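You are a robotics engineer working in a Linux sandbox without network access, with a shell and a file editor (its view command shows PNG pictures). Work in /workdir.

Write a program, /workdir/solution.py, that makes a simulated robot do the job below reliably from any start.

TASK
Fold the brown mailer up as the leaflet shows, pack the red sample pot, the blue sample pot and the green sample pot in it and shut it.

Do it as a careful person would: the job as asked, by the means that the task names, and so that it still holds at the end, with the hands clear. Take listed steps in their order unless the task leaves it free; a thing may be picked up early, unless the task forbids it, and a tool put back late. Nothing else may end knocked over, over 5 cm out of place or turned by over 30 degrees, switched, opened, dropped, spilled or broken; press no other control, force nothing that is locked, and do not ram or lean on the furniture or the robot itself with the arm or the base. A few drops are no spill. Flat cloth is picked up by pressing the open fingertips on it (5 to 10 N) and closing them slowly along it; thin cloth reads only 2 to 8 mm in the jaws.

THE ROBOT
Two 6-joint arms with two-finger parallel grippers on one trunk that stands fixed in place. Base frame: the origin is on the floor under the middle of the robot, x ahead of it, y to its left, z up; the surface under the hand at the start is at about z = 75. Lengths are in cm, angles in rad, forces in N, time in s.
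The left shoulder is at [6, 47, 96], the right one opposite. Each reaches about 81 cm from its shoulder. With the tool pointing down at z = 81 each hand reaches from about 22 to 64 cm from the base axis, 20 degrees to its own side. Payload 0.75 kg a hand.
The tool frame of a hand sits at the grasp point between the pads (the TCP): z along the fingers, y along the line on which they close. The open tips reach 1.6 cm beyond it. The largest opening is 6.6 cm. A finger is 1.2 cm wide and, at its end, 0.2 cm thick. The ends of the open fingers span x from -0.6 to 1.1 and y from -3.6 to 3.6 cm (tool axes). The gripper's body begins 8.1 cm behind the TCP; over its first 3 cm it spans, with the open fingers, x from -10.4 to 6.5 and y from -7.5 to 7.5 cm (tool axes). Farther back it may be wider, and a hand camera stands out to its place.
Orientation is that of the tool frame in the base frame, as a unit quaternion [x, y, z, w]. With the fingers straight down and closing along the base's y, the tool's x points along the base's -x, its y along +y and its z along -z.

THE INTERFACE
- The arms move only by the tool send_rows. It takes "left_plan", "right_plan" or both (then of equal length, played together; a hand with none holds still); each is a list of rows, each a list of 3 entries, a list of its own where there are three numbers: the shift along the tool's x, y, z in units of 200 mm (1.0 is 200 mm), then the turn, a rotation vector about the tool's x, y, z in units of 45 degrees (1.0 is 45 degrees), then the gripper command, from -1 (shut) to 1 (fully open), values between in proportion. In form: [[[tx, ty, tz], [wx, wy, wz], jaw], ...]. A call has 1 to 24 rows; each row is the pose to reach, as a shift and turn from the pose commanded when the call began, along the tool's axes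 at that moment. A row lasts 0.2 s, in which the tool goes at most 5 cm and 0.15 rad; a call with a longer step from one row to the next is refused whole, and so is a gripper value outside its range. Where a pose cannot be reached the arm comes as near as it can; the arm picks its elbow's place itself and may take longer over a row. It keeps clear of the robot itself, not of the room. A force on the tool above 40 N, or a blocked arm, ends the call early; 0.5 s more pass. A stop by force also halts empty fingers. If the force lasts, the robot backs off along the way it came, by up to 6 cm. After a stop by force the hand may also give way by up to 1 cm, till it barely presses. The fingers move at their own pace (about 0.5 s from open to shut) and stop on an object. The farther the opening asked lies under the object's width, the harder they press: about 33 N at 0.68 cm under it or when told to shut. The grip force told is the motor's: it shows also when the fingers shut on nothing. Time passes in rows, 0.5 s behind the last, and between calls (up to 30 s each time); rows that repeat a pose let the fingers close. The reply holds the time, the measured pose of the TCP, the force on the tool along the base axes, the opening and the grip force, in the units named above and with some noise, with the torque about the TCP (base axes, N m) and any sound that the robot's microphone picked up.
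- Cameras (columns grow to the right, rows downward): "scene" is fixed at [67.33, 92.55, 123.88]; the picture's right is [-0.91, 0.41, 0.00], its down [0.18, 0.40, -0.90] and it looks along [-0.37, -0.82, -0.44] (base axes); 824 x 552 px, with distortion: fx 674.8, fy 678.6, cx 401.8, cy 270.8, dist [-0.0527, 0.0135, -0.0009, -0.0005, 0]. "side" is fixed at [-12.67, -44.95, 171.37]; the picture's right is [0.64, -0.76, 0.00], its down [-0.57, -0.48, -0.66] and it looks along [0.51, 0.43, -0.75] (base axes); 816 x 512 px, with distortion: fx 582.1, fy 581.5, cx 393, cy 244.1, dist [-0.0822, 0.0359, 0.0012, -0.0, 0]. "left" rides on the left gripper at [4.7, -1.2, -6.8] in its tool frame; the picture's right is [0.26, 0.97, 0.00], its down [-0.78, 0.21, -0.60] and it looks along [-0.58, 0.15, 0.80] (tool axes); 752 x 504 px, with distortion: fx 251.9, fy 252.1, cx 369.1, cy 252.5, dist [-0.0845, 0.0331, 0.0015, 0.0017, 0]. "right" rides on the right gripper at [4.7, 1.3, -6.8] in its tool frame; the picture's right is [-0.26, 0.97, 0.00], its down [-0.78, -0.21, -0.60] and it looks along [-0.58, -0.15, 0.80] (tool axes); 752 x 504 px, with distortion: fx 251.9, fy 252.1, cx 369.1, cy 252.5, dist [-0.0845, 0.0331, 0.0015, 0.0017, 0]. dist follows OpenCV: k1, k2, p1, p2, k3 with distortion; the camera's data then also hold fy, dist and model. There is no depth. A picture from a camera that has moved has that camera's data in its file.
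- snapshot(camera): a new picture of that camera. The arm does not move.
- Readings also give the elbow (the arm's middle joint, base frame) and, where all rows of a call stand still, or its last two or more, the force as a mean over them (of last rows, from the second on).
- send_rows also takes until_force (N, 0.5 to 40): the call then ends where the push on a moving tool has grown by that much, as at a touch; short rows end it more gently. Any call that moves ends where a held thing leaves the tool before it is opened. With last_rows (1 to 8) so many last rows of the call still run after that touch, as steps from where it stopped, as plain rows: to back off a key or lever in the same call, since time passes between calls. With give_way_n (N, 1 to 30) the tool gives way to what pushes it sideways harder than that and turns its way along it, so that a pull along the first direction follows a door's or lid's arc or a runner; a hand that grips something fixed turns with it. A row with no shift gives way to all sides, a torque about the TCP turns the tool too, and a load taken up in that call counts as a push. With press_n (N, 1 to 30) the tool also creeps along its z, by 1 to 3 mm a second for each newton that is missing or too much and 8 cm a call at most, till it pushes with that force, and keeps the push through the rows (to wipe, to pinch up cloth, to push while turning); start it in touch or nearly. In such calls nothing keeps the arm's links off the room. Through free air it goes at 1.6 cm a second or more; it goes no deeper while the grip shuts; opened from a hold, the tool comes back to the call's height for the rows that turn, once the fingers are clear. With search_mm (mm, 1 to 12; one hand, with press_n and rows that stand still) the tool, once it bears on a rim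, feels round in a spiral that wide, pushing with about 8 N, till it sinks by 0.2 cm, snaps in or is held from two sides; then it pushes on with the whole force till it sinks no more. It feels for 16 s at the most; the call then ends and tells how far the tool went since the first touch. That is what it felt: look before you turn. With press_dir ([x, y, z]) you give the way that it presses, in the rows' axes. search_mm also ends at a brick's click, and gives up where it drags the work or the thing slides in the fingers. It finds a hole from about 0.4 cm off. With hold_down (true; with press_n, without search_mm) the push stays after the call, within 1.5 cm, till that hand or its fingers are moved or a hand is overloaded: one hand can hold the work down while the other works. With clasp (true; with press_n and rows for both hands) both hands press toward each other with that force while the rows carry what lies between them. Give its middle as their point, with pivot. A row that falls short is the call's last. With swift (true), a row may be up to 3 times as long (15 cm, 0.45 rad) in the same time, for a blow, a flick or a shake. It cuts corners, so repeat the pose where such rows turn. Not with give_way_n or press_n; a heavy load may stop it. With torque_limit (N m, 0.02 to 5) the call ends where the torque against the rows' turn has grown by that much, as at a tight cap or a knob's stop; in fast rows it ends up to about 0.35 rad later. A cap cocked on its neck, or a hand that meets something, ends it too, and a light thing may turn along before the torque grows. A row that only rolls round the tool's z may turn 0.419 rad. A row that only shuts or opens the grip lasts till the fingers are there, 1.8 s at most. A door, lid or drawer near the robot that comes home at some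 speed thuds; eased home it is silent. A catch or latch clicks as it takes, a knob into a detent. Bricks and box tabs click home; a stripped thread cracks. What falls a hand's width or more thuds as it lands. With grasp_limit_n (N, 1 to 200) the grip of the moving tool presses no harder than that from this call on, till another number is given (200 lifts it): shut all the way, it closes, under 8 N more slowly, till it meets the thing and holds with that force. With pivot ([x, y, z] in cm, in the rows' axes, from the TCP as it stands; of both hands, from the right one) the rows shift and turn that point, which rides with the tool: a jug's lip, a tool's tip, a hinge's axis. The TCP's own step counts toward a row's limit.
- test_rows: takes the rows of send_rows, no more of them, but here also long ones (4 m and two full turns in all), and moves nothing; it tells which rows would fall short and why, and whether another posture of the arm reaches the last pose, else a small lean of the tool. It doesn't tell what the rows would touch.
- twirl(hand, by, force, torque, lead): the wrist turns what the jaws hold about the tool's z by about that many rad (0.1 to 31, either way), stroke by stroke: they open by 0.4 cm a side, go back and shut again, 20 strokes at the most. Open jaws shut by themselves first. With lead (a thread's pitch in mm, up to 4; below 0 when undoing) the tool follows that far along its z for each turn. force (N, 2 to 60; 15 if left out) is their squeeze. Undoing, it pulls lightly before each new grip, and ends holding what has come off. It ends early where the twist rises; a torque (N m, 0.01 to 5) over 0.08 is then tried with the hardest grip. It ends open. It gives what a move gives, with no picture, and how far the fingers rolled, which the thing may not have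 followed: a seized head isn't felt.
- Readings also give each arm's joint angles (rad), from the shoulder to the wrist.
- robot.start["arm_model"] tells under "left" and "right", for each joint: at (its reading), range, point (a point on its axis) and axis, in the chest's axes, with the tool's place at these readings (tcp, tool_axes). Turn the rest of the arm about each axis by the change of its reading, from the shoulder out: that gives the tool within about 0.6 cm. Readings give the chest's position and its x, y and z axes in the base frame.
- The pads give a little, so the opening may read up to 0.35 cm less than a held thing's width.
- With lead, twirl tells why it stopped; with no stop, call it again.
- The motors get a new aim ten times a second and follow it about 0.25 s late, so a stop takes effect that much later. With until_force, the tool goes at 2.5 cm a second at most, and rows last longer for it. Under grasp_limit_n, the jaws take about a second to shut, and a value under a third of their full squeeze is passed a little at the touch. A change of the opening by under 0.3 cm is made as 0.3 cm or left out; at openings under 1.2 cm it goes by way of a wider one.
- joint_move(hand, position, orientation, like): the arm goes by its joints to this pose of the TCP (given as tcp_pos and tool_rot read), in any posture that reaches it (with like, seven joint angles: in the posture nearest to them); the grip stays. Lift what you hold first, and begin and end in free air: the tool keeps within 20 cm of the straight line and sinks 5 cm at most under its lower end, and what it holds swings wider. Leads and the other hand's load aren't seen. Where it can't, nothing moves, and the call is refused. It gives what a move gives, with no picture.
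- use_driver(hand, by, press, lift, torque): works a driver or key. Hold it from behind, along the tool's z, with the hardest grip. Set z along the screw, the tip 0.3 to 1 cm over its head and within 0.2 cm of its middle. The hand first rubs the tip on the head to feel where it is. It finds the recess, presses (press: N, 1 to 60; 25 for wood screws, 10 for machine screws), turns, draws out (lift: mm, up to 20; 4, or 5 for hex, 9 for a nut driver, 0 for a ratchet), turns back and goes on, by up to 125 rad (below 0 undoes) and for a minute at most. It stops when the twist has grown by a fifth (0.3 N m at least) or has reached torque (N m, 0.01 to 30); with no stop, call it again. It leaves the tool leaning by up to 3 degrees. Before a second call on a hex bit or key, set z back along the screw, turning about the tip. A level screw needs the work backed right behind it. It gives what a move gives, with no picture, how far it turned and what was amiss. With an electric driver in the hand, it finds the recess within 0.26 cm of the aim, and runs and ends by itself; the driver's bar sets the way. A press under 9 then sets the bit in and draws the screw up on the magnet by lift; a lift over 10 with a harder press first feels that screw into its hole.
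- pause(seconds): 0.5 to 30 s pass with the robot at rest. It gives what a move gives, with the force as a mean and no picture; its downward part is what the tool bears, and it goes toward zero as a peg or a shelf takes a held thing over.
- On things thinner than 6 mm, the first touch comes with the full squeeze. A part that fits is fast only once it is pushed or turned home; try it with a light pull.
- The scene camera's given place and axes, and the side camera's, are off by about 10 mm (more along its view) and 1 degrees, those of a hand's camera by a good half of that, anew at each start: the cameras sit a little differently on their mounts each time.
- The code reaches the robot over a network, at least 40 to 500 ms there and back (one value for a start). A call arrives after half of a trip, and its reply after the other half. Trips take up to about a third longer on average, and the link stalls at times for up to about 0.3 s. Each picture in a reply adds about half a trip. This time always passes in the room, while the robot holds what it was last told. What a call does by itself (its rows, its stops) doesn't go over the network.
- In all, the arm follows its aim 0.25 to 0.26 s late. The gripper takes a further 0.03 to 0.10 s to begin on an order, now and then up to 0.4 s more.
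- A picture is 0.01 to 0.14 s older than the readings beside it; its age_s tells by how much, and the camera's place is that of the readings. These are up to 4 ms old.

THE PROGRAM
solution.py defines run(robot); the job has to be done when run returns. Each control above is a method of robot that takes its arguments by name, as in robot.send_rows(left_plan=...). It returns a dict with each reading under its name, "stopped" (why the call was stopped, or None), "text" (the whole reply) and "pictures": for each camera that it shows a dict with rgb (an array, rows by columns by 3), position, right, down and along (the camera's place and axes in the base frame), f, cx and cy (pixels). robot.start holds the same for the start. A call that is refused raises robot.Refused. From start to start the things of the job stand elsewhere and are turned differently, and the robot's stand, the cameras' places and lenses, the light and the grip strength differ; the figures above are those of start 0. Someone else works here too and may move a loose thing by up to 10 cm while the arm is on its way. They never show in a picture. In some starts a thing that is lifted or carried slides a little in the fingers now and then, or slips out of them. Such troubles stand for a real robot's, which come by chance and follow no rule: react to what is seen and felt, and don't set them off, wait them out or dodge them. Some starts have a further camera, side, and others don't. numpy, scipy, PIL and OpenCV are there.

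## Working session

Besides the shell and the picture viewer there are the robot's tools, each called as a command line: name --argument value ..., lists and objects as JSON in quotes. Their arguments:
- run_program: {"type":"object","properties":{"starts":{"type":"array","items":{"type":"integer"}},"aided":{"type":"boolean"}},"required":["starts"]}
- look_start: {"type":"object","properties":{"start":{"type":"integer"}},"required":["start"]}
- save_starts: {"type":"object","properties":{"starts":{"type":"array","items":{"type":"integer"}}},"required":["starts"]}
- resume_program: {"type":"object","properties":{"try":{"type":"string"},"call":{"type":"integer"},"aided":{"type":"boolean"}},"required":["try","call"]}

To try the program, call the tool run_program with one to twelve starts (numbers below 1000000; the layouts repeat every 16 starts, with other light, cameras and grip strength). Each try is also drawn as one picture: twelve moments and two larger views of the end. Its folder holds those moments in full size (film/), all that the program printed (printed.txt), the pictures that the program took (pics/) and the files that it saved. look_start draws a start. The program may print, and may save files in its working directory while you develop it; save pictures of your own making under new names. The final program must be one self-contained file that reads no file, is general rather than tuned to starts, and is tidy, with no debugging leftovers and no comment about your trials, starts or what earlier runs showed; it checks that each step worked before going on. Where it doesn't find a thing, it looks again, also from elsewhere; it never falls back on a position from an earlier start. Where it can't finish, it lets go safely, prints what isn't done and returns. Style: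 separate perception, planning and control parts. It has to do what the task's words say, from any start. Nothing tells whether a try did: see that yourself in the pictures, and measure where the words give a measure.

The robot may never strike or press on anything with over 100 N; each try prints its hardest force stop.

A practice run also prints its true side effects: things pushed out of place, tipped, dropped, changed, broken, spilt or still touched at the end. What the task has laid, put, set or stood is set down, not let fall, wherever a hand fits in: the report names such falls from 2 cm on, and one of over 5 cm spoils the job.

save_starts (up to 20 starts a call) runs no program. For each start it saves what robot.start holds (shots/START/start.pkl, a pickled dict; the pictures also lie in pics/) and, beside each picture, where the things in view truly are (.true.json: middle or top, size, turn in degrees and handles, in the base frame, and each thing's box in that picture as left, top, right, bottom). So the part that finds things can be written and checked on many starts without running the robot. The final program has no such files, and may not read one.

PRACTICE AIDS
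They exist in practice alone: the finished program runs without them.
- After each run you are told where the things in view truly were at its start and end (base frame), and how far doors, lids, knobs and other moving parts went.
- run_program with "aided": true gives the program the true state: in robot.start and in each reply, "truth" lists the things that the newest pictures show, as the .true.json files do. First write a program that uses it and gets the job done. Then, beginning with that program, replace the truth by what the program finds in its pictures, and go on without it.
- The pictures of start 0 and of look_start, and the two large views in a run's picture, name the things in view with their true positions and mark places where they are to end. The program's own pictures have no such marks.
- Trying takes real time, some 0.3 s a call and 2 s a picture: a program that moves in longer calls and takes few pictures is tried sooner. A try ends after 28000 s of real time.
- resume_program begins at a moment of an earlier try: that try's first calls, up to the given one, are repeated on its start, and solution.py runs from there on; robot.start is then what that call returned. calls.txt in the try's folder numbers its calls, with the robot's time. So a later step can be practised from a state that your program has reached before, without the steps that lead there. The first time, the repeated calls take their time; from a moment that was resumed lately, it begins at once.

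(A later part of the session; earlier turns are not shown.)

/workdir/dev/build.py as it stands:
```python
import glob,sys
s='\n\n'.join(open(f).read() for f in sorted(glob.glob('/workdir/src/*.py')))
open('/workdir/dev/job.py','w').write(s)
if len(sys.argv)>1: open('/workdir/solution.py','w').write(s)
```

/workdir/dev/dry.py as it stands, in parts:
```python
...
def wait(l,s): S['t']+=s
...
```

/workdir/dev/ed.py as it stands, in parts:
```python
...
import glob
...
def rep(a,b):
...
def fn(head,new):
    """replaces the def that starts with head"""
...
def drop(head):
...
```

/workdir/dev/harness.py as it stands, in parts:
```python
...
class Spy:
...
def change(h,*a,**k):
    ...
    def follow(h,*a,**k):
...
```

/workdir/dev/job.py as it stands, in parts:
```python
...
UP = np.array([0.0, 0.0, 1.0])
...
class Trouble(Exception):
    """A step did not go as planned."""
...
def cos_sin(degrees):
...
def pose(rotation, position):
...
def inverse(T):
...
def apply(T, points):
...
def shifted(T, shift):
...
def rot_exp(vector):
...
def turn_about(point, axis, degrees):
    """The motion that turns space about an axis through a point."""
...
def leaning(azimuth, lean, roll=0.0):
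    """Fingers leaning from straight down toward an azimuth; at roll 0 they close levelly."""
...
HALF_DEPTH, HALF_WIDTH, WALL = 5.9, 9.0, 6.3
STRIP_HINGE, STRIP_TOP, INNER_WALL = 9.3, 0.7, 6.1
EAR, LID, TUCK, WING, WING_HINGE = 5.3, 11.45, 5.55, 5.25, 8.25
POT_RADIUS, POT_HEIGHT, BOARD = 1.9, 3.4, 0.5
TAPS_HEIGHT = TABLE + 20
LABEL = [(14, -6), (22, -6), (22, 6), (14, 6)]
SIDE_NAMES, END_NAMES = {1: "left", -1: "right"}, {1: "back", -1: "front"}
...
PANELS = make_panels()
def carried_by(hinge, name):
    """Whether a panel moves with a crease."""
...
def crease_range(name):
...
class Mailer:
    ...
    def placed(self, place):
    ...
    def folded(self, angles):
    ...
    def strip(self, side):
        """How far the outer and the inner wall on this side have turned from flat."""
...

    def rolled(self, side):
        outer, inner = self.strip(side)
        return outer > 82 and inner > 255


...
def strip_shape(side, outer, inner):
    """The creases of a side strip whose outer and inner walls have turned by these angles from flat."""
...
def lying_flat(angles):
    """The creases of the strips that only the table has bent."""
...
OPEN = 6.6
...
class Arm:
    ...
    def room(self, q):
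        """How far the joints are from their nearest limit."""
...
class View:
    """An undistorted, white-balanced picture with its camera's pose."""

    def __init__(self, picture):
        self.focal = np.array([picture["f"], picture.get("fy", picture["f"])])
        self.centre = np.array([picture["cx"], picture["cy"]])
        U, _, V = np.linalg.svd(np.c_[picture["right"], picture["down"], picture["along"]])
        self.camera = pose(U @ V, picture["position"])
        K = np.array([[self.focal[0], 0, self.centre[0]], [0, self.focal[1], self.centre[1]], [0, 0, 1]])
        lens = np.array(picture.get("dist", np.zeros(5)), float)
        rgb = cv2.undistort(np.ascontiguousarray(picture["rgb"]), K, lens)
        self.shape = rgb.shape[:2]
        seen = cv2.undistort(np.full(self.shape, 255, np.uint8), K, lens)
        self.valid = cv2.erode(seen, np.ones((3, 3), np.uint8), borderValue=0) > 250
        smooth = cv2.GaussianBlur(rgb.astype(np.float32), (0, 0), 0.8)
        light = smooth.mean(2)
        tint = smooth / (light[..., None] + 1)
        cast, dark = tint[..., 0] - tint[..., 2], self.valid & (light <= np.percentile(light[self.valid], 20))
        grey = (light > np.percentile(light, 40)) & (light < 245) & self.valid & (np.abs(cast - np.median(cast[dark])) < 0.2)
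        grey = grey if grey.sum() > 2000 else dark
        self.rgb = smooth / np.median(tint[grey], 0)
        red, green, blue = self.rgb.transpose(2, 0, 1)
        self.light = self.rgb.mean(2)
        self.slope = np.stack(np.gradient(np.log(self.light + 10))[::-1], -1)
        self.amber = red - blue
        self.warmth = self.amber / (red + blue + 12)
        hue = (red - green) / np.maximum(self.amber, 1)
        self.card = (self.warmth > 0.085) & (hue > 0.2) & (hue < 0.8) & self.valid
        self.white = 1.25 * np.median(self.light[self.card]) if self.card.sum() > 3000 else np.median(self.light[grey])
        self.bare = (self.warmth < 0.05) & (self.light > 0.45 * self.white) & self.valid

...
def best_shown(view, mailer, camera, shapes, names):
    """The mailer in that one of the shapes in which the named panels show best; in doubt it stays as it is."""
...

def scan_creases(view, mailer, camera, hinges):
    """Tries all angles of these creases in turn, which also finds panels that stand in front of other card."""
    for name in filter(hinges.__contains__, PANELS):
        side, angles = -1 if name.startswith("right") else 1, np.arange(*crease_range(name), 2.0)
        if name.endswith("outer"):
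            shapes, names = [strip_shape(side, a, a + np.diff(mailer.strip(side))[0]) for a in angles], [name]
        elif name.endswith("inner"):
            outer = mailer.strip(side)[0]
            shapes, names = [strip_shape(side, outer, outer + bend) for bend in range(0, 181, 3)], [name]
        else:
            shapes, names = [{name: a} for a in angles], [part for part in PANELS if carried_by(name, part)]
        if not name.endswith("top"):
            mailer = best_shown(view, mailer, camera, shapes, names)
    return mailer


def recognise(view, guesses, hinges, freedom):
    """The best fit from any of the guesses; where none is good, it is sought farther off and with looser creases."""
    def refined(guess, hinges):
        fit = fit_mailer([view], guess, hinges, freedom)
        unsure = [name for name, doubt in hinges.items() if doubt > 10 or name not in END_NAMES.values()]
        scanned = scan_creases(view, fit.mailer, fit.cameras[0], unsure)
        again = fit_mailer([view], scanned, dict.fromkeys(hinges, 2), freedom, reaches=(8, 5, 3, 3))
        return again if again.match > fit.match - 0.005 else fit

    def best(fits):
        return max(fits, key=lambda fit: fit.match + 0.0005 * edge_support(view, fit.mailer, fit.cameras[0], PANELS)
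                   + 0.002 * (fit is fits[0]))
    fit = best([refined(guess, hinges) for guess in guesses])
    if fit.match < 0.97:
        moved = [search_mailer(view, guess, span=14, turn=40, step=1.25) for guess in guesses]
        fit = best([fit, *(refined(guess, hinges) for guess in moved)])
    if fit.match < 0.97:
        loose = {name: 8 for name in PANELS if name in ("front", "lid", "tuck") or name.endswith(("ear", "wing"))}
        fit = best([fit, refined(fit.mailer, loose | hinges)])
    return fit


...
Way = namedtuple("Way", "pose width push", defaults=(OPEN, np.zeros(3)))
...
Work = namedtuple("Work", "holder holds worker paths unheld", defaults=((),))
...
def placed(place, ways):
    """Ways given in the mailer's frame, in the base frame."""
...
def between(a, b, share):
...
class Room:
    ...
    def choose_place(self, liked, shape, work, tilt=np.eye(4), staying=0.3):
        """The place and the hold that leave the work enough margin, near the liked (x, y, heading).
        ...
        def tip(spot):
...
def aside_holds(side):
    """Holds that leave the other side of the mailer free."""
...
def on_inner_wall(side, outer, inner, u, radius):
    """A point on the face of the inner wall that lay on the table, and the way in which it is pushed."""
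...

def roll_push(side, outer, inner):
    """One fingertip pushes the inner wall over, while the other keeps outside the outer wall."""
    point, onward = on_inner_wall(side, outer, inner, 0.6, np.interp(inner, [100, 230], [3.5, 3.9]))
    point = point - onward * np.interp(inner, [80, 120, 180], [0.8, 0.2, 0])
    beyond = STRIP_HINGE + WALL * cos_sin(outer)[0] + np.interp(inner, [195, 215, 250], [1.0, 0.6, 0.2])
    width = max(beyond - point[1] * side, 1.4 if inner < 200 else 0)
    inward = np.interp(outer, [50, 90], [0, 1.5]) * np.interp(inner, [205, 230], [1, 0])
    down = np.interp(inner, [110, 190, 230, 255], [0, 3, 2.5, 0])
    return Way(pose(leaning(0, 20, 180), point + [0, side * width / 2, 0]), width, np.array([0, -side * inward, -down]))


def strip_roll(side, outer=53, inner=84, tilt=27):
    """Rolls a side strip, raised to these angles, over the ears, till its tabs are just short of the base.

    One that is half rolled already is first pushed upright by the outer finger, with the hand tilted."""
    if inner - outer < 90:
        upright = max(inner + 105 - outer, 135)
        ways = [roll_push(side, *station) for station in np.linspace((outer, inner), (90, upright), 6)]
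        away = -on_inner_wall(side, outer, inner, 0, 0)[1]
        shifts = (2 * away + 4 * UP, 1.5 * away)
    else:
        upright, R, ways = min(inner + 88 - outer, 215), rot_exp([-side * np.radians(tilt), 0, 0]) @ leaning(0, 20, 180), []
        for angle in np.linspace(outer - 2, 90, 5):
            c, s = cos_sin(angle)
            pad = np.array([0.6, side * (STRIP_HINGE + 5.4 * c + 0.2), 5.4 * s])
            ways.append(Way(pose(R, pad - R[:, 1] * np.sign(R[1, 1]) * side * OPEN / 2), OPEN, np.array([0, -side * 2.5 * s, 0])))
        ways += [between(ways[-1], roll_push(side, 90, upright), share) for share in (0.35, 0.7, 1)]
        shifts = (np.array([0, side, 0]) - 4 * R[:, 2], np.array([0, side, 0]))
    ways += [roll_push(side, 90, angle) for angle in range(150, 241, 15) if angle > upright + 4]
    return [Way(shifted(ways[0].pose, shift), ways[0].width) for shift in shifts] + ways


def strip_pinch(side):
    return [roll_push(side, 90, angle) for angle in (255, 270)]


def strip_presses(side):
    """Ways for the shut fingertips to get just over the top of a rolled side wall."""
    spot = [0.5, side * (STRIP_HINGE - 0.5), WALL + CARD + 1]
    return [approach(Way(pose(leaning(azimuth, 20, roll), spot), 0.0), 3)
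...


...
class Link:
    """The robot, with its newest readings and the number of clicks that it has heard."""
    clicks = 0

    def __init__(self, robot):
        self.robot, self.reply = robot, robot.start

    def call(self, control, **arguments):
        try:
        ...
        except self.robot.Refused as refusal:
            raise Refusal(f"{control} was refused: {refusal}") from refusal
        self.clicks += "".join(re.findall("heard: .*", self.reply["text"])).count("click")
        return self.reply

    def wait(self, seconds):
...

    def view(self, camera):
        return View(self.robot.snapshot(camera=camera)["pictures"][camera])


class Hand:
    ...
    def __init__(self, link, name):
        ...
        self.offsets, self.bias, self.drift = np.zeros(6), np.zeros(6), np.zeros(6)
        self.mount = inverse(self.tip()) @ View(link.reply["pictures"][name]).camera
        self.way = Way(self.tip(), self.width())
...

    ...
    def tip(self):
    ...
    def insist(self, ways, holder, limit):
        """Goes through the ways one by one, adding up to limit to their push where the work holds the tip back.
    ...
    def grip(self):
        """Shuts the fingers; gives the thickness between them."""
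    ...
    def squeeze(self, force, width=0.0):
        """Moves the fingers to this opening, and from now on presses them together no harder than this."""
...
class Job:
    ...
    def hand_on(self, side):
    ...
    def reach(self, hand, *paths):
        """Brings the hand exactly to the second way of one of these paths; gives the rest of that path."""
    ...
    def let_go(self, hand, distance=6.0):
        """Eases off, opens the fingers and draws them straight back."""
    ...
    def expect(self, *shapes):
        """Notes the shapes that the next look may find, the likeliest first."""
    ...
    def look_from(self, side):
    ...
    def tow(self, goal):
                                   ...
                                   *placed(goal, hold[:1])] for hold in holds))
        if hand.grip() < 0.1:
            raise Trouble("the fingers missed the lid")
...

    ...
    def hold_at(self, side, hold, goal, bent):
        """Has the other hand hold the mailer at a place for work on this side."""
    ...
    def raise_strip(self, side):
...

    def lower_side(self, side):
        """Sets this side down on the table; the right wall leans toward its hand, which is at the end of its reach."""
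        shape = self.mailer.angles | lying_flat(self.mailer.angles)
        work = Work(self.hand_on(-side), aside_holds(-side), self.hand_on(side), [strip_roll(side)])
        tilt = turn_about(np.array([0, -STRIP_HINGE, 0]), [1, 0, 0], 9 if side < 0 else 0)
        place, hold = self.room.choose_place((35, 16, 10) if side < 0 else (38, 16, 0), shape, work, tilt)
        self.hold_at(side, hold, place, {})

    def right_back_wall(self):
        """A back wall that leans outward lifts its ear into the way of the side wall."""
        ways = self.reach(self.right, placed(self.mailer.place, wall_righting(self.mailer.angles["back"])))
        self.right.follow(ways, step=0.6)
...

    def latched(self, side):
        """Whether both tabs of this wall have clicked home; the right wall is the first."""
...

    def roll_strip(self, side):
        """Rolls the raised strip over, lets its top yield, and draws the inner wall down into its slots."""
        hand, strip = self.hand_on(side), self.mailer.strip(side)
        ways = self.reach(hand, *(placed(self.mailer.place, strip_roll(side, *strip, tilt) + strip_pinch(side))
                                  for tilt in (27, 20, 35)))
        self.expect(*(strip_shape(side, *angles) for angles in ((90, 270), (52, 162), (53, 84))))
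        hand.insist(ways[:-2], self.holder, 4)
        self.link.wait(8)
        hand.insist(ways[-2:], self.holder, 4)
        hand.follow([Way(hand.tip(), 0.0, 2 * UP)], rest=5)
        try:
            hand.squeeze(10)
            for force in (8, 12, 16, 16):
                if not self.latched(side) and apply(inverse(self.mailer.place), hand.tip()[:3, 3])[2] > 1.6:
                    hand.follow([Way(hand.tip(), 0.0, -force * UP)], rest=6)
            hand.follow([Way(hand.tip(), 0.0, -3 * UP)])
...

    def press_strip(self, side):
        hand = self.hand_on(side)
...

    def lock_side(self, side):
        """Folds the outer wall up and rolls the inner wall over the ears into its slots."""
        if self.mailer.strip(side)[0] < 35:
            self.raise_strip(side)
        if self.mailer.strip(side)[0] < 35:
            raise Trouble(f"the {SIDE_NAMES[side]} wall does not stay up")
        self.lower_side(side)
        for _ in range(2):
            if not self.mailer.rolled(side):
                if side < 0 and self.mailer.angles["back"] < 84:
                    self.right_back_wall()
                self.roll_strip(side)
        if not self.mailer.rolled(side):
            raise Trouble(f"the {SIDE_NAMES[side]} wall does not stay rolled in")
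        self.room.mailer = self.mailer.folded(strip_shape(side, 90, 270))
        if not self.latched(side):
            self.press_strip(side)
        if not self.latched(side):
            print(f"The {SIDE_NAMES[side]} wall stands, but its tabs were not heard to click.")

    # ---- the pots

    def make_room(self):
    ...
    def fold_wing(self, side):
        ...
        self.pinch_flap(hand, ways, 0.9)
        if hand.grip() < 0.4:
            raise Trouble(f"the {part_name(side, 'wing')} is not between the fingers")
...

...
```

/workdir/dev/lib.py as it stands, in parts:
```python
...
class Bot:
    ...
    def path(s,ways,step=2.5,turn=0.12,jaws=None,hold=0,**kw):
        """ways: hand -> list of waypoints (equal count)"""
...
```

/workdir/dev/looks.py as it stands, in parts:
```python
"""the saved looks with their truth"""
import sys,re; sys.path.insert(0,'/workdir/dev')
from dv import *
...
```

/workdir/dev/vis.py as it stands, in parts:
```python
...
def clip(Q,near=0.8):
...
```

```bash
cd /workdir; cat > tmp/e1.py <<'E'
import sys; sys.path.insert(0,'/workdir/dev')
from ed import *
rep('''    """An undistorted, white-balanced picture with its camera's pose."""

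    def __init__(self, picture):''','''    """An undistorted, white-balanced picture with its camera's pose.

    greys gathers how grey looks in that camera's pictures; those filled with card tell of too warm a grey."""

    def __init__(self, picture, greys):''')
rep('''        self.rgb = smooth / np.median(tint[grey], 0)
''','''        greys.append(np.median(tint[grey], 0))
        self.rgb = smooth / sorted(greys, key=lambda tint: tint[0] - tint[2])[len(greys) // 3]
''')
rep("self.card = (self.warmth > 0.085)","self.card = (self.warmth > 0.14)")
rep('''        self.robot, self.reply = robot, robot.start
''','''        self.robot, self.reply, self.greys, self.clicks = robot, robot.start, defaultdict(list), 0
''')
rep('''    clicks = 0

    def __init__(self, robot):''','''
    def __init__(self, robot):''')
rep('''        self.clicks += "".join(re.findall("heard: .*", self.reply["text"])).count("click")
        return self.reply
''','''        return self.listen(self.reply)

    def listen(self, reply):
        self.clicks += "".join(re.findall("heard: .*", reply["text"])).count("click")
        return reply
''')
rep('''        return View(self.robot.snapshot(camera=camera)["pictures"][camera])''','''        return View(self.listen(self.robot.snapshot(camera=camera))["pictures"][camera], self.greys[camera])''')
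rep('''View(link.reply["pictures"][name]).camera''','''View(link.reply["pictures"][name], link.greys[name]).camera''')
fn('def scan_creases','''
def scan_creases(view, mailer, camera, hinges):
    """Tries all angles of these creases in turn, which also finds panels that stand in front of other card."""
    for name in filter(hinges.__contains__, PANELS):
        side, angles = -1 if name.startswith("right") else 1, np.arange(*crease_range(name), 2.0)
        if name.endswith("outer"):
            shapes, names = [strip_shape(side, a, a + np.diff(mailer.strip(side))[0]) for a in angles], [name]
        elif name.endswith("inner"):
            outer = mailer.strip(side)[0]
            bends = [180] if mailer.stands(side) else range(0, 151, 3)
            mailer = mailer.folded(strip_shape(side, outer, outer + np.clip(np.diff(mailer.strip(side))[0], bends[0], bends[-1])))
            shapes, names = [strip_shape(side, outer, outer + bend) for bend in bends], [name]
        else:
            shapes, names = [{name: a} for a in angles], [part for part in PANELS if carried_by(name, part)]
        if not name.endswith("top"):
            mailer = best_shown(view, mailer, camera, shapes, names)
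    return mailer
''')
fn('    def rolled(self','''
    def stands(self, side):
        """Whether this side wall is upright, as it stays only with its inner wall rolled in."""
        return self.strip(side)[0] > 78
''')
rep('''    fit = best([refined(guess, hinges) for guess in guesses])
''','''    fit = best([refined(guess, hinges) for guess in guesses])
    if fit.match < 0.985 and fit.mailer.angles["back"] > 50:
        guesses = [*guesses, *(fit.mailer.folded({"back": angle}) for angle in (66, 77, 88))]
        fit = best([fit, *(refined(guess, hinges) for guess in guesses[-3:])])
''')
E
python3 tmp/e1.py; sed -n 1,30p src/a_base.py; cat >> dev/looks.py <<'E'
_load2=load
def load(k):
    r=_load2(k); v=r[0]; red,green,blue=v.rgb.transpose(2,0,1); hue=(red-green)/np.maximum(v.amber,1)
    v.card=(v.warmth>float(os.environ.get('CT',0.14)))&(hue>0.2)&(hue<0.8)&v.valid; return r
E
grep -n "View(" dev/*.py src/*.py | grep -v "dev/job.py" | cut -c1-140
```

```text
"""Folds the brown mailer, packs the three sample pots in it and shuts it.

Lengths are in cm, forces in N, and angles in degrees (joint angles in rad).
The parts are: geometry, models, perception, planning, control and the job itself.
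"""
import re
from collections import namedtuple
from contextlib import suppress
from copy import copy
from functools import partial

import cv2
import numpy as np
from scipy.optimize import least_squares
from scipy.sparse.csgraph import dijkstra
from scipy.spatial import cKDTree
from scipy.spatial.distance import cdist
from scipy.spatial.transform import Rotation

TABLE = 75.0
UP = np.array([0.0, 0.0, 1.0])
HANDS = ("left", "right")
COLOURS = ("red", "blue", "green")


class Trouble(Exception):
    """A step did not go as planned."""


# ======================================================================================
src/e_move.py:30:        return View(self.listen(self.robot.snapshot(camera=camera))["pictures"][camera], self.greys[camera])
src/e_move.py:43:        self.mount = inverse(self.tip()) @ View(link.reply["pictures"][name], link.greys[name]).camera
```

```bash
cd /workdir; for x in "65 419" "66 430" "69 438" "71 488" "75 381" "72 502" "64 483"; do set -- $x; echo "== $1"; python3 dev/tr2.py 075_start$1 $(($2-5)) $2 back,ro,rt,ri | grep -v "travel\|view_fr\|draw_ba" | sed 's/| \[.*\] /| /'; done
```

```text
== 65
414 insist r [0.6 -8.5 2.3] e[0 0 0.5] w2.05 F1 f[6 13 -2] | 0.0 t7 88 89 81 87
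416 insist r [0.4 -8.9 2.3] e[0 -0.2 0.2] p[0 0 1] w1.06 F11 f[5 11 -1] | 0.0 t7 88 90 70 108
417 roll_st r [0.5 -8.9 2.4] e[-0.1 0 -0.1] p[0 0 2] w0.84 F25 f[-1 -4 -1] | 0.0 t7 87 90 72 108
418 squeeze r [0.5 -8.9 2.4] e[-0.1 0 -0.1] p[0 0 2] w0.88 F10 f[-1 -6 -0] | 0.0 t6 87 90 72 108
419 roll_st r [0.2 -8.9 2.1] e[0.3 0 0.3] p[0 -1 -8] w0.88 F11 f[6 10 10] | -1.0 t7 88 90 80 100
== 66
426 insist r [1.3 -8.1 3.3] e[-0.4 0.3 0] p[-1 -2 1] w2.86 F1 f[2 5 3] | 4.0 t6 89 88 81 72
427 roll_st r [1.3 -8.3 3.0] e[-0.5 0.5 0.3] p[-1 -2 1] w3.19 F0 f[1 1 3] | 4.0 t6 89 88 85 71
428 insist r [0.8 -8.5 2.4] e[-0.2 0 0.4] w2.08 F1 f[6 14 -1] | 3.0 t6 88 89 88 76
430 insist r [0.6 -8.9 2.4] e[-0.2 -0.2 0.1] p[-1 0 1] w1.08 F2 f[-1 -2 1] | 3.0 t6 88 90 80 99
== 69
433 insist r [0.7 -8.7 2.8] e[-0.2 -0.4 -0.3] p[0 0 1] w1.09 F0 f[3 5 -4] | 1.0 t6 89 90 69 109
435 roll_st r [1.2 -8.5 3.2] e[-0.4 -0.1 -0.4] p[0 0 2] w0.83 F33 f[-2 -4 -7] | 2.0 t5 88 90 72 109
436 squeeze r [1.3 -8.5 3.2] e[-0.5 -0.2 -0.4] p[0 0 2] w0.88 F11 f[1 -2 -6] | 2.0 t5 88 90 71 109
437 roll_st r [0.8 -8.7 2.8] e[0.5 0.2 0.5] p[0 -1 -8] w0.88 F12 f[1 0 4] | 1.0 t6 88 90 73 108
438 roll_st r [0.5 -8.8 2.6] e[0.3 0.1 0.2] p[0 -1 -12] w0.91 F12 f[6 7 11] | 0.0 t7 88 90 80 100
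== 71
484 insist r [0.2 -8.8 2.3] e[0.2 -0.3 0.2] p[0 0 1] w1.18 F10 f[4 13 -1] | 9.0 t6 86 90 70 106
485 roll_st r [0.4 -8.8 2.5] e[-0.1 0 -0.1] p[0 0 2] w0.82 F30 f[2 -1 1] | 9.0 t6 86 90 69 111
486 squeeze r [0.4 -8.8 2.5] e[-0.2 0.1 -0.1] p[0 0 2] w0.86 F11 f[2 2 0] | 9.0 t6 86 90 69 111
487 roll_st r [0.1 -8.9 2.2] e[0.3 0 0.3] p[0 -1 -8] w0.88 F12 f[4 7 12] | 8.0 t6 86 90 78 103
488 roll_st r [-0.2 -9.0 1.9] e[0.4 0.1 0.3] p[0 -1 -12] w0.90 F10 f[6 8 12] | 7.0 t6 88 90 81 100
== 75
376 insist r [0.5 -8.9 2.2] e[0.1 -0.1 0.4] p[0 0 2] w1.00 F9 f[4 14 -1] | 9.0 t7 85 90 69 109
378 roll_st r [0.5 -8.9 2.2] e[-0.1 0 0] p[0 0 2] w0.84 F29 f[-4 -7 0] | 10.0 t7 85 90 71 109
379 squeeze r [0.6 -8.9 2.1] e[-0.1 0 0] p[0 0 2] w0.88 F11 f[-6 -10 1] | 10.0 t7 85 90 71 109
380 roll_st r [0.4 -9.0 2.1] e[0.2 0.1 0] p[0 -1 -8] w0.88 F11 f[2 2 13] | 9.0 t7 85 90 74 106
381 roll_st r [0.2 -9.0 2.0] e[0.2 0.1 0.1] p[0 -2 -12] w0.88 F12 f[3 4 16] | 9.0 t7 88 90 80 100
== 72
497 press_s r [0.5 -9.5 6.4] e[0 0.5 0.2] p[0 -2 -16] w00 F24 f[6 3 22] | -8.0 t8 85 48 53 67
498 press_s r [0.4 -9.6 6.4] e[0.1 0.7 0.2] p[0 -3 -22] w00 F24 f[9 2 28] | -9.0 t8 85 47 52 68
499 press_s r [0.3 -9.7 6.4] e[0.2 0.7 0.2] p[1 -4 -26] w00 F24 f[13 11 35] | -9.0 t8 85 46 50 71
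500 let_up r [-0.4 -10.5 6.2] e[0.6 0.8 0.3] p[1 -4 -26] w00 F24 f[8 8 20] | -9.0 t8 88 46 50 71
501 let_up r [0.5 -9.9 6.6] e[-0.2 0.2 -0.2] w00 F24 f[-2 -4 -2] | -9.0 t8 88 47 52 65
502 let_up r [0.4 -9.3 10.6] e[-0.2 0.3 0.8] w00 F24 f[1 2 -4] | -9.0 t8 88 47 52 64
== 64
478 press_s r [0.1 -9.0 6.7] e[0.4 0.1 0.1] p[0 -2 -16] w00 F18 f[7 9 19] | 2.0 t7 88 89 73 100
479 press_s r [0 -9.1 6.7] e[0.5 0.2 0.1] p[0 -3 -22] w00 F18 f[6 4 24] | 1.0 t7 88 89 74 99
480 press_s r [-0.2 -9.2 6.7] e[0.7 0.3 0.1] p[0 -3 -26] w00 F18 f[11 14 32] | 0.0 t7 88 89 75 97
481 let_up r [-0.8 -9.5 6.7] e[0.5 0.3 0] p[0 -3 -26] w00 F19 f[11 15 21] | -2.0 t7 88 89 75 97
482 let_up r [0.1 -8.9 7.5] e[-0.3 -0.3 -0.9] w00 F18 f[-2 -7 -1] | 2.0 t7 88 89 74 97
483 let_up r [0 -8.8 11.1] e[-0.2 0.2 0.5] w00 F18 f[0 -2 -5] | 2.0 t7 88 52 55 61
```

```bash
cd /workdir; cat > tmp/e1.py <<'E'
import sys; sys.path.insert(0,'/workdir/dev')
from ed import *
rep("from collections import namedtuple","from collections import defaultdict, namedtuple")
fn('def strip_roll','''
def strip_roll(side, outer=53, inner=84, tilt=27):
    """Rolls a side strip, raised to these angles, over the ears; the last two ways shut the fingers on it.

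    One that is half rolled already is first pushed upright by the outer finger, with the hand tilted."""
    push = partial(roll_push, side, 4.8 if inner - outer < 70 else 4.1)
    if inner - outer < 70:
        upright = max(inner + 105 - outer, 135)
        ways = [push(*station) for station in np.linspace((outer, inner), (90, upright), 6)]
        away = -on_inner_wall(side, outer, inner, 0, 0)[1]
        shifts = (2 * away + 4 * UP, 1.5 * away)
    else:
        upright, R, ways = min(inner + 88 - outer, 215), rot_exp([-side * np.radians(tilt), 0, 0]) @ leaning(0, 20, 180), []
        for angle in np.linspace(outer - 2, 90, 5):
            c, s = cos_sin(angle)
            pad = np.array([0.6, side * (STRIP_HINGE + 5.4 * c + 0.2), 5.4 * s])
            ways.append(Way(pose(R, pad - R[:, 1] * np.sign(R[1, 1]) * side * OPEN / 2), OPEN, np.array([0, -side * 2.5 * s, 0])))
        ways += [between(ways[-1], push(90, upright), share) for share in (0.35, 0.7, 1)]
        shifts = (np.array([0, side, 0]) - 4 * R[:, 2], np.array([0, side, 0]))
    ways += [push(90, angle) for angle in range(150, 271, 15) if angle > upright + 4]
    return [Way(shifted(ways[0].pose, shift), ways[0].width) for shift in shifts] + ways
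''')
fn('def roll_push','''
def roll_push(side, radius, outer, inner):
    """One fingertip pushes the inner wall over, this far from its crease, while the other keeps outside the outer wall."""
    point, onward = on_inner_wall(side, outer, inner, 0.6, np.interp(inner, [100, 230], [radius - 0.4, radius]))
    point = point - onward * np.interp(inner, [80, 120, 180], [0.8, 0.2, 0])
    beyond = STRIP_HINGE + WALL * cos_sin(outer)[0] + np.interp(inner, [195, 215, 250], [1.0, 0.6, 0.2])
    width = np.clip(beyond - point[1] * side, 1.4 if inner < 200 else 0, OPEN)
    inward = np.interp(outer, [50, 90], [0, 1.5]) * np.interp(inner, [205, 230], [1, 0])
    down = np.interp(inner, [110, 190, 230, 255], [0, 3, 2.5, 0]) * 3.9 / radius
    return Way(pose(leaning(0, 20, 180), point + [0, side * width / 2, 0]), width, np.array([0, -side * inward, -down]))
''')
fn('def strip_pinch','''
def strip_grasp(side):
    """The fingers come down on both sides of a wall that is rolled in but not yet locked."""
    way = Way(pose(leaning(0, 20, 180), [0.6, side * (STRIP_HINGE - 0.9), 1.8]), 4.0)
    return [Way(shifted(way.pose, height * UP), way.width) for height in (8.5, 5.5, 0)]
''')
drop('def strip_presses')
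fn('    def lower_side','''
    def lower_side(self, side):
        """Sets this side down on the table; the right wall leans toward its hand, which is at the end of its reach."""
        shape, paths = self.mailer.angles | lying_flat(self.mailer.angles), [strip_grasp(side)]
        if not self.mailer.stands(side):
            paths.append(strip_roll(side, *self.mailer.strip(side), tilt=20))
        work = Work(self.hand_on(-side), aside_holds(-side), self.hand_on(side), paths)
        tilt = turn_about(np.array([0, -STRIP_HINGE, 0]), [1, 0, 0], 9 if side < 0 else 0)
        place, hold = self.room.choose_place((35, 16, 10) if side < 0 else (38, 16, 0), shape, work, tilt)
        self.hold_at(side, hold, place, {})
''')
fn('    def latched','''
    def latched(self):
        """Whether both tabs of the wall in hand have been heard to click home."""
        return self.link.clicks >= 2
''')
fn('    def roll_strip','''
    def roll_strip(self, side):
        """Rolls the raised strip over, and waits for its creases to yield before the tabs meet the base."""
        hand, strip = self.hand_on(side), self.mailer.strip(side)
        ways = self.reach(hand, *(placed(self.mailer.place, strip_roll(side, *strip, tilt)) for tilt in (27, 20, 35)))
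        self.expect(*(strip_shape(side, *angles) for angles in ((90, 270), (52, 158), (53, 84))))
        hand.insist(ways[:-2], self.holder, 4)
        self.link.wait(8)
        hand.insist(ways[-2:], self.holder, 4)

    def grasp_strip(self, side):
        hand = self.hand_on(side)
        hand.follow(self.reach(hand, placed(self.mailer.place, strip_grasp(side))), step=0.8)
        self.expect(*(strip_shape(side, *angles) for angles in ((90, 270), (52, 158))))
''')
fn('    def press_strip','''
    def seat_tabs(self, hand):
        """Pinches the inner wall against the outer one, then draws it down till its tabs click into their slots."""
        hand.follow([Way(hand.tip(), 0.0, 2 * UP)], rest=5)
        for _ in range(3):
            if hand.width() > PINCHED:
                hand.change(width=hand.width() + 1.0, push=np.zeros(3), rest=3)
                hand.change(width=0.0, push=2 * UP, rest=5)
        try:
            hand.squeeze(10)
            for force in (8, 12, 16, 16):
                height = apply(inverse(self.mailer.place), hand.tip()[:3, 3])[2]
                if not self.latched() and height > 0.8 and hand.width() < PINCHED + 0.05:
                    hand.follow([Way(hand.tip(), 0.0, -force * UP)], rest=6)
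            hand.follow([Way(hand.tip(), 0.0, -3 * UP)])
        finally:
            hand.squeeze(200, 3.0)
        self.let_go(hand)
''')
fn('    def lock_side','''
    def lock_side(self, side):
        """Folds the outer wall up and rolls the inner wall over the ears into its slots."""
        for _ in range(4):
            if self.latched():
                break
            if self.mailer.strip(side)[0] < 35:
                self.raise_strip(side)
                continue
            self.lower_side(side)
            if self.mailer.stands(side):
                self.grasp_strip(side)
            else:
                if side < 0 and self.mailer.angles["back"] < 84:
                    self.right_back_wall()
                self.roll_strip(side)
            self.seat_tabs(self.hand_on(side))
            self.look_from(side)
        if not self.latched():
            raise Trouble(f"the tabs of the {SIDE_NAMES[side]} wall do not click home")
        self.room.mailer, self.link.clicks = self.mailer.folded(strip_shape(side, 90, 270)), 0
''')
rep("if hand.grip() < 0.4:","if hand.grip() < 0.1:")
rep("POT_RADIUS, POT_HEIGHT, BOARD = 1.9, 3.4, 0.5\n","PINCHED = 1.0\nPOT_RADIUS, POT_HEIGHT, BOARD = 1.9, 3.4, 0.5\n")
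E
python3 tmp/e1.py; grep -n "rolled\|press_strip\|strip_pinch\|latched(" src/*.py dev/dry.py | cut -c1-160; python3 dev/build.py; (time timeout 560 python3 dev/evalv.py '075*') 2>&1 | cut -c1-150
```

```text
src/b_model.py:117:        """Whether this side wall is upright, as it stays only with its inner wall rolled in."""
src/d_plan.py:572:    One that is half rolled already is first pushed upright by the outer finger, with the hand tilted."""
src/d_plan.py:592:    """The fingers come down on both sides of a wall that is rolled in but not yet locked."""
src/f_job.py:458:    def latched(self):
src/f_job.py:487:                if not self.latched() and height > 0.8 and hand.width() < PINCHED + 0.05:
src/f_job.py:497:            if self.latched():
src/f_job.py:511:        if not self.latched():
dev/dry.py:72:_press=job.Job.press_strip
dev/dry.py:74:job.Job.press_strip=press
075_start64#7 0.99 1.00 {'right back ear': (0, -17)} d0.3
075_start65#5 1.0 1.00 {'left back ear': (15, 0)} d0.2
075_start66#5 1.0 1.00 {'right back ear': (0, -17)} d0.7
075_start66#12 0.99 0.99 {'back': (74, 64)} d0.8
075_start66#21 1.0 1.00 {'front': (98, 90)} d0.5
075_start66#22 0.99 0.99 {'front': (97, 90)} d0.6
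075_start66#40 1.0 1.00 {'tuck': (108, 88)} d0.6
075_start72#15 0.99 1.00 {} d1.3
075_start72#16 1.0 0.99 {'back': (90, 76)} d0.9
075_start72#25 0.95 0.95 {} d0.7
075_start72#29 0.99 0.99 {} d1.3
075_start72#30 0.99 0.99 {'front': (94, 87)} d1.3
075_start72#40 0.95 0.95 {} d0.8
075_start74#7 1.0 1.00 {'right back ear': (0, -18)} d0.7
075_start74#41 1.0 1.00 {'back': (99, 91), 'tuck': (71, 88)} d0.5
075_start77#7 1.0 1.00 {'right back ear': (0, -16)} d0.4
316 mean time 0.51 max 3.5

real	1m23.465s
user	2m39.568s
sys	0m2.892s
```

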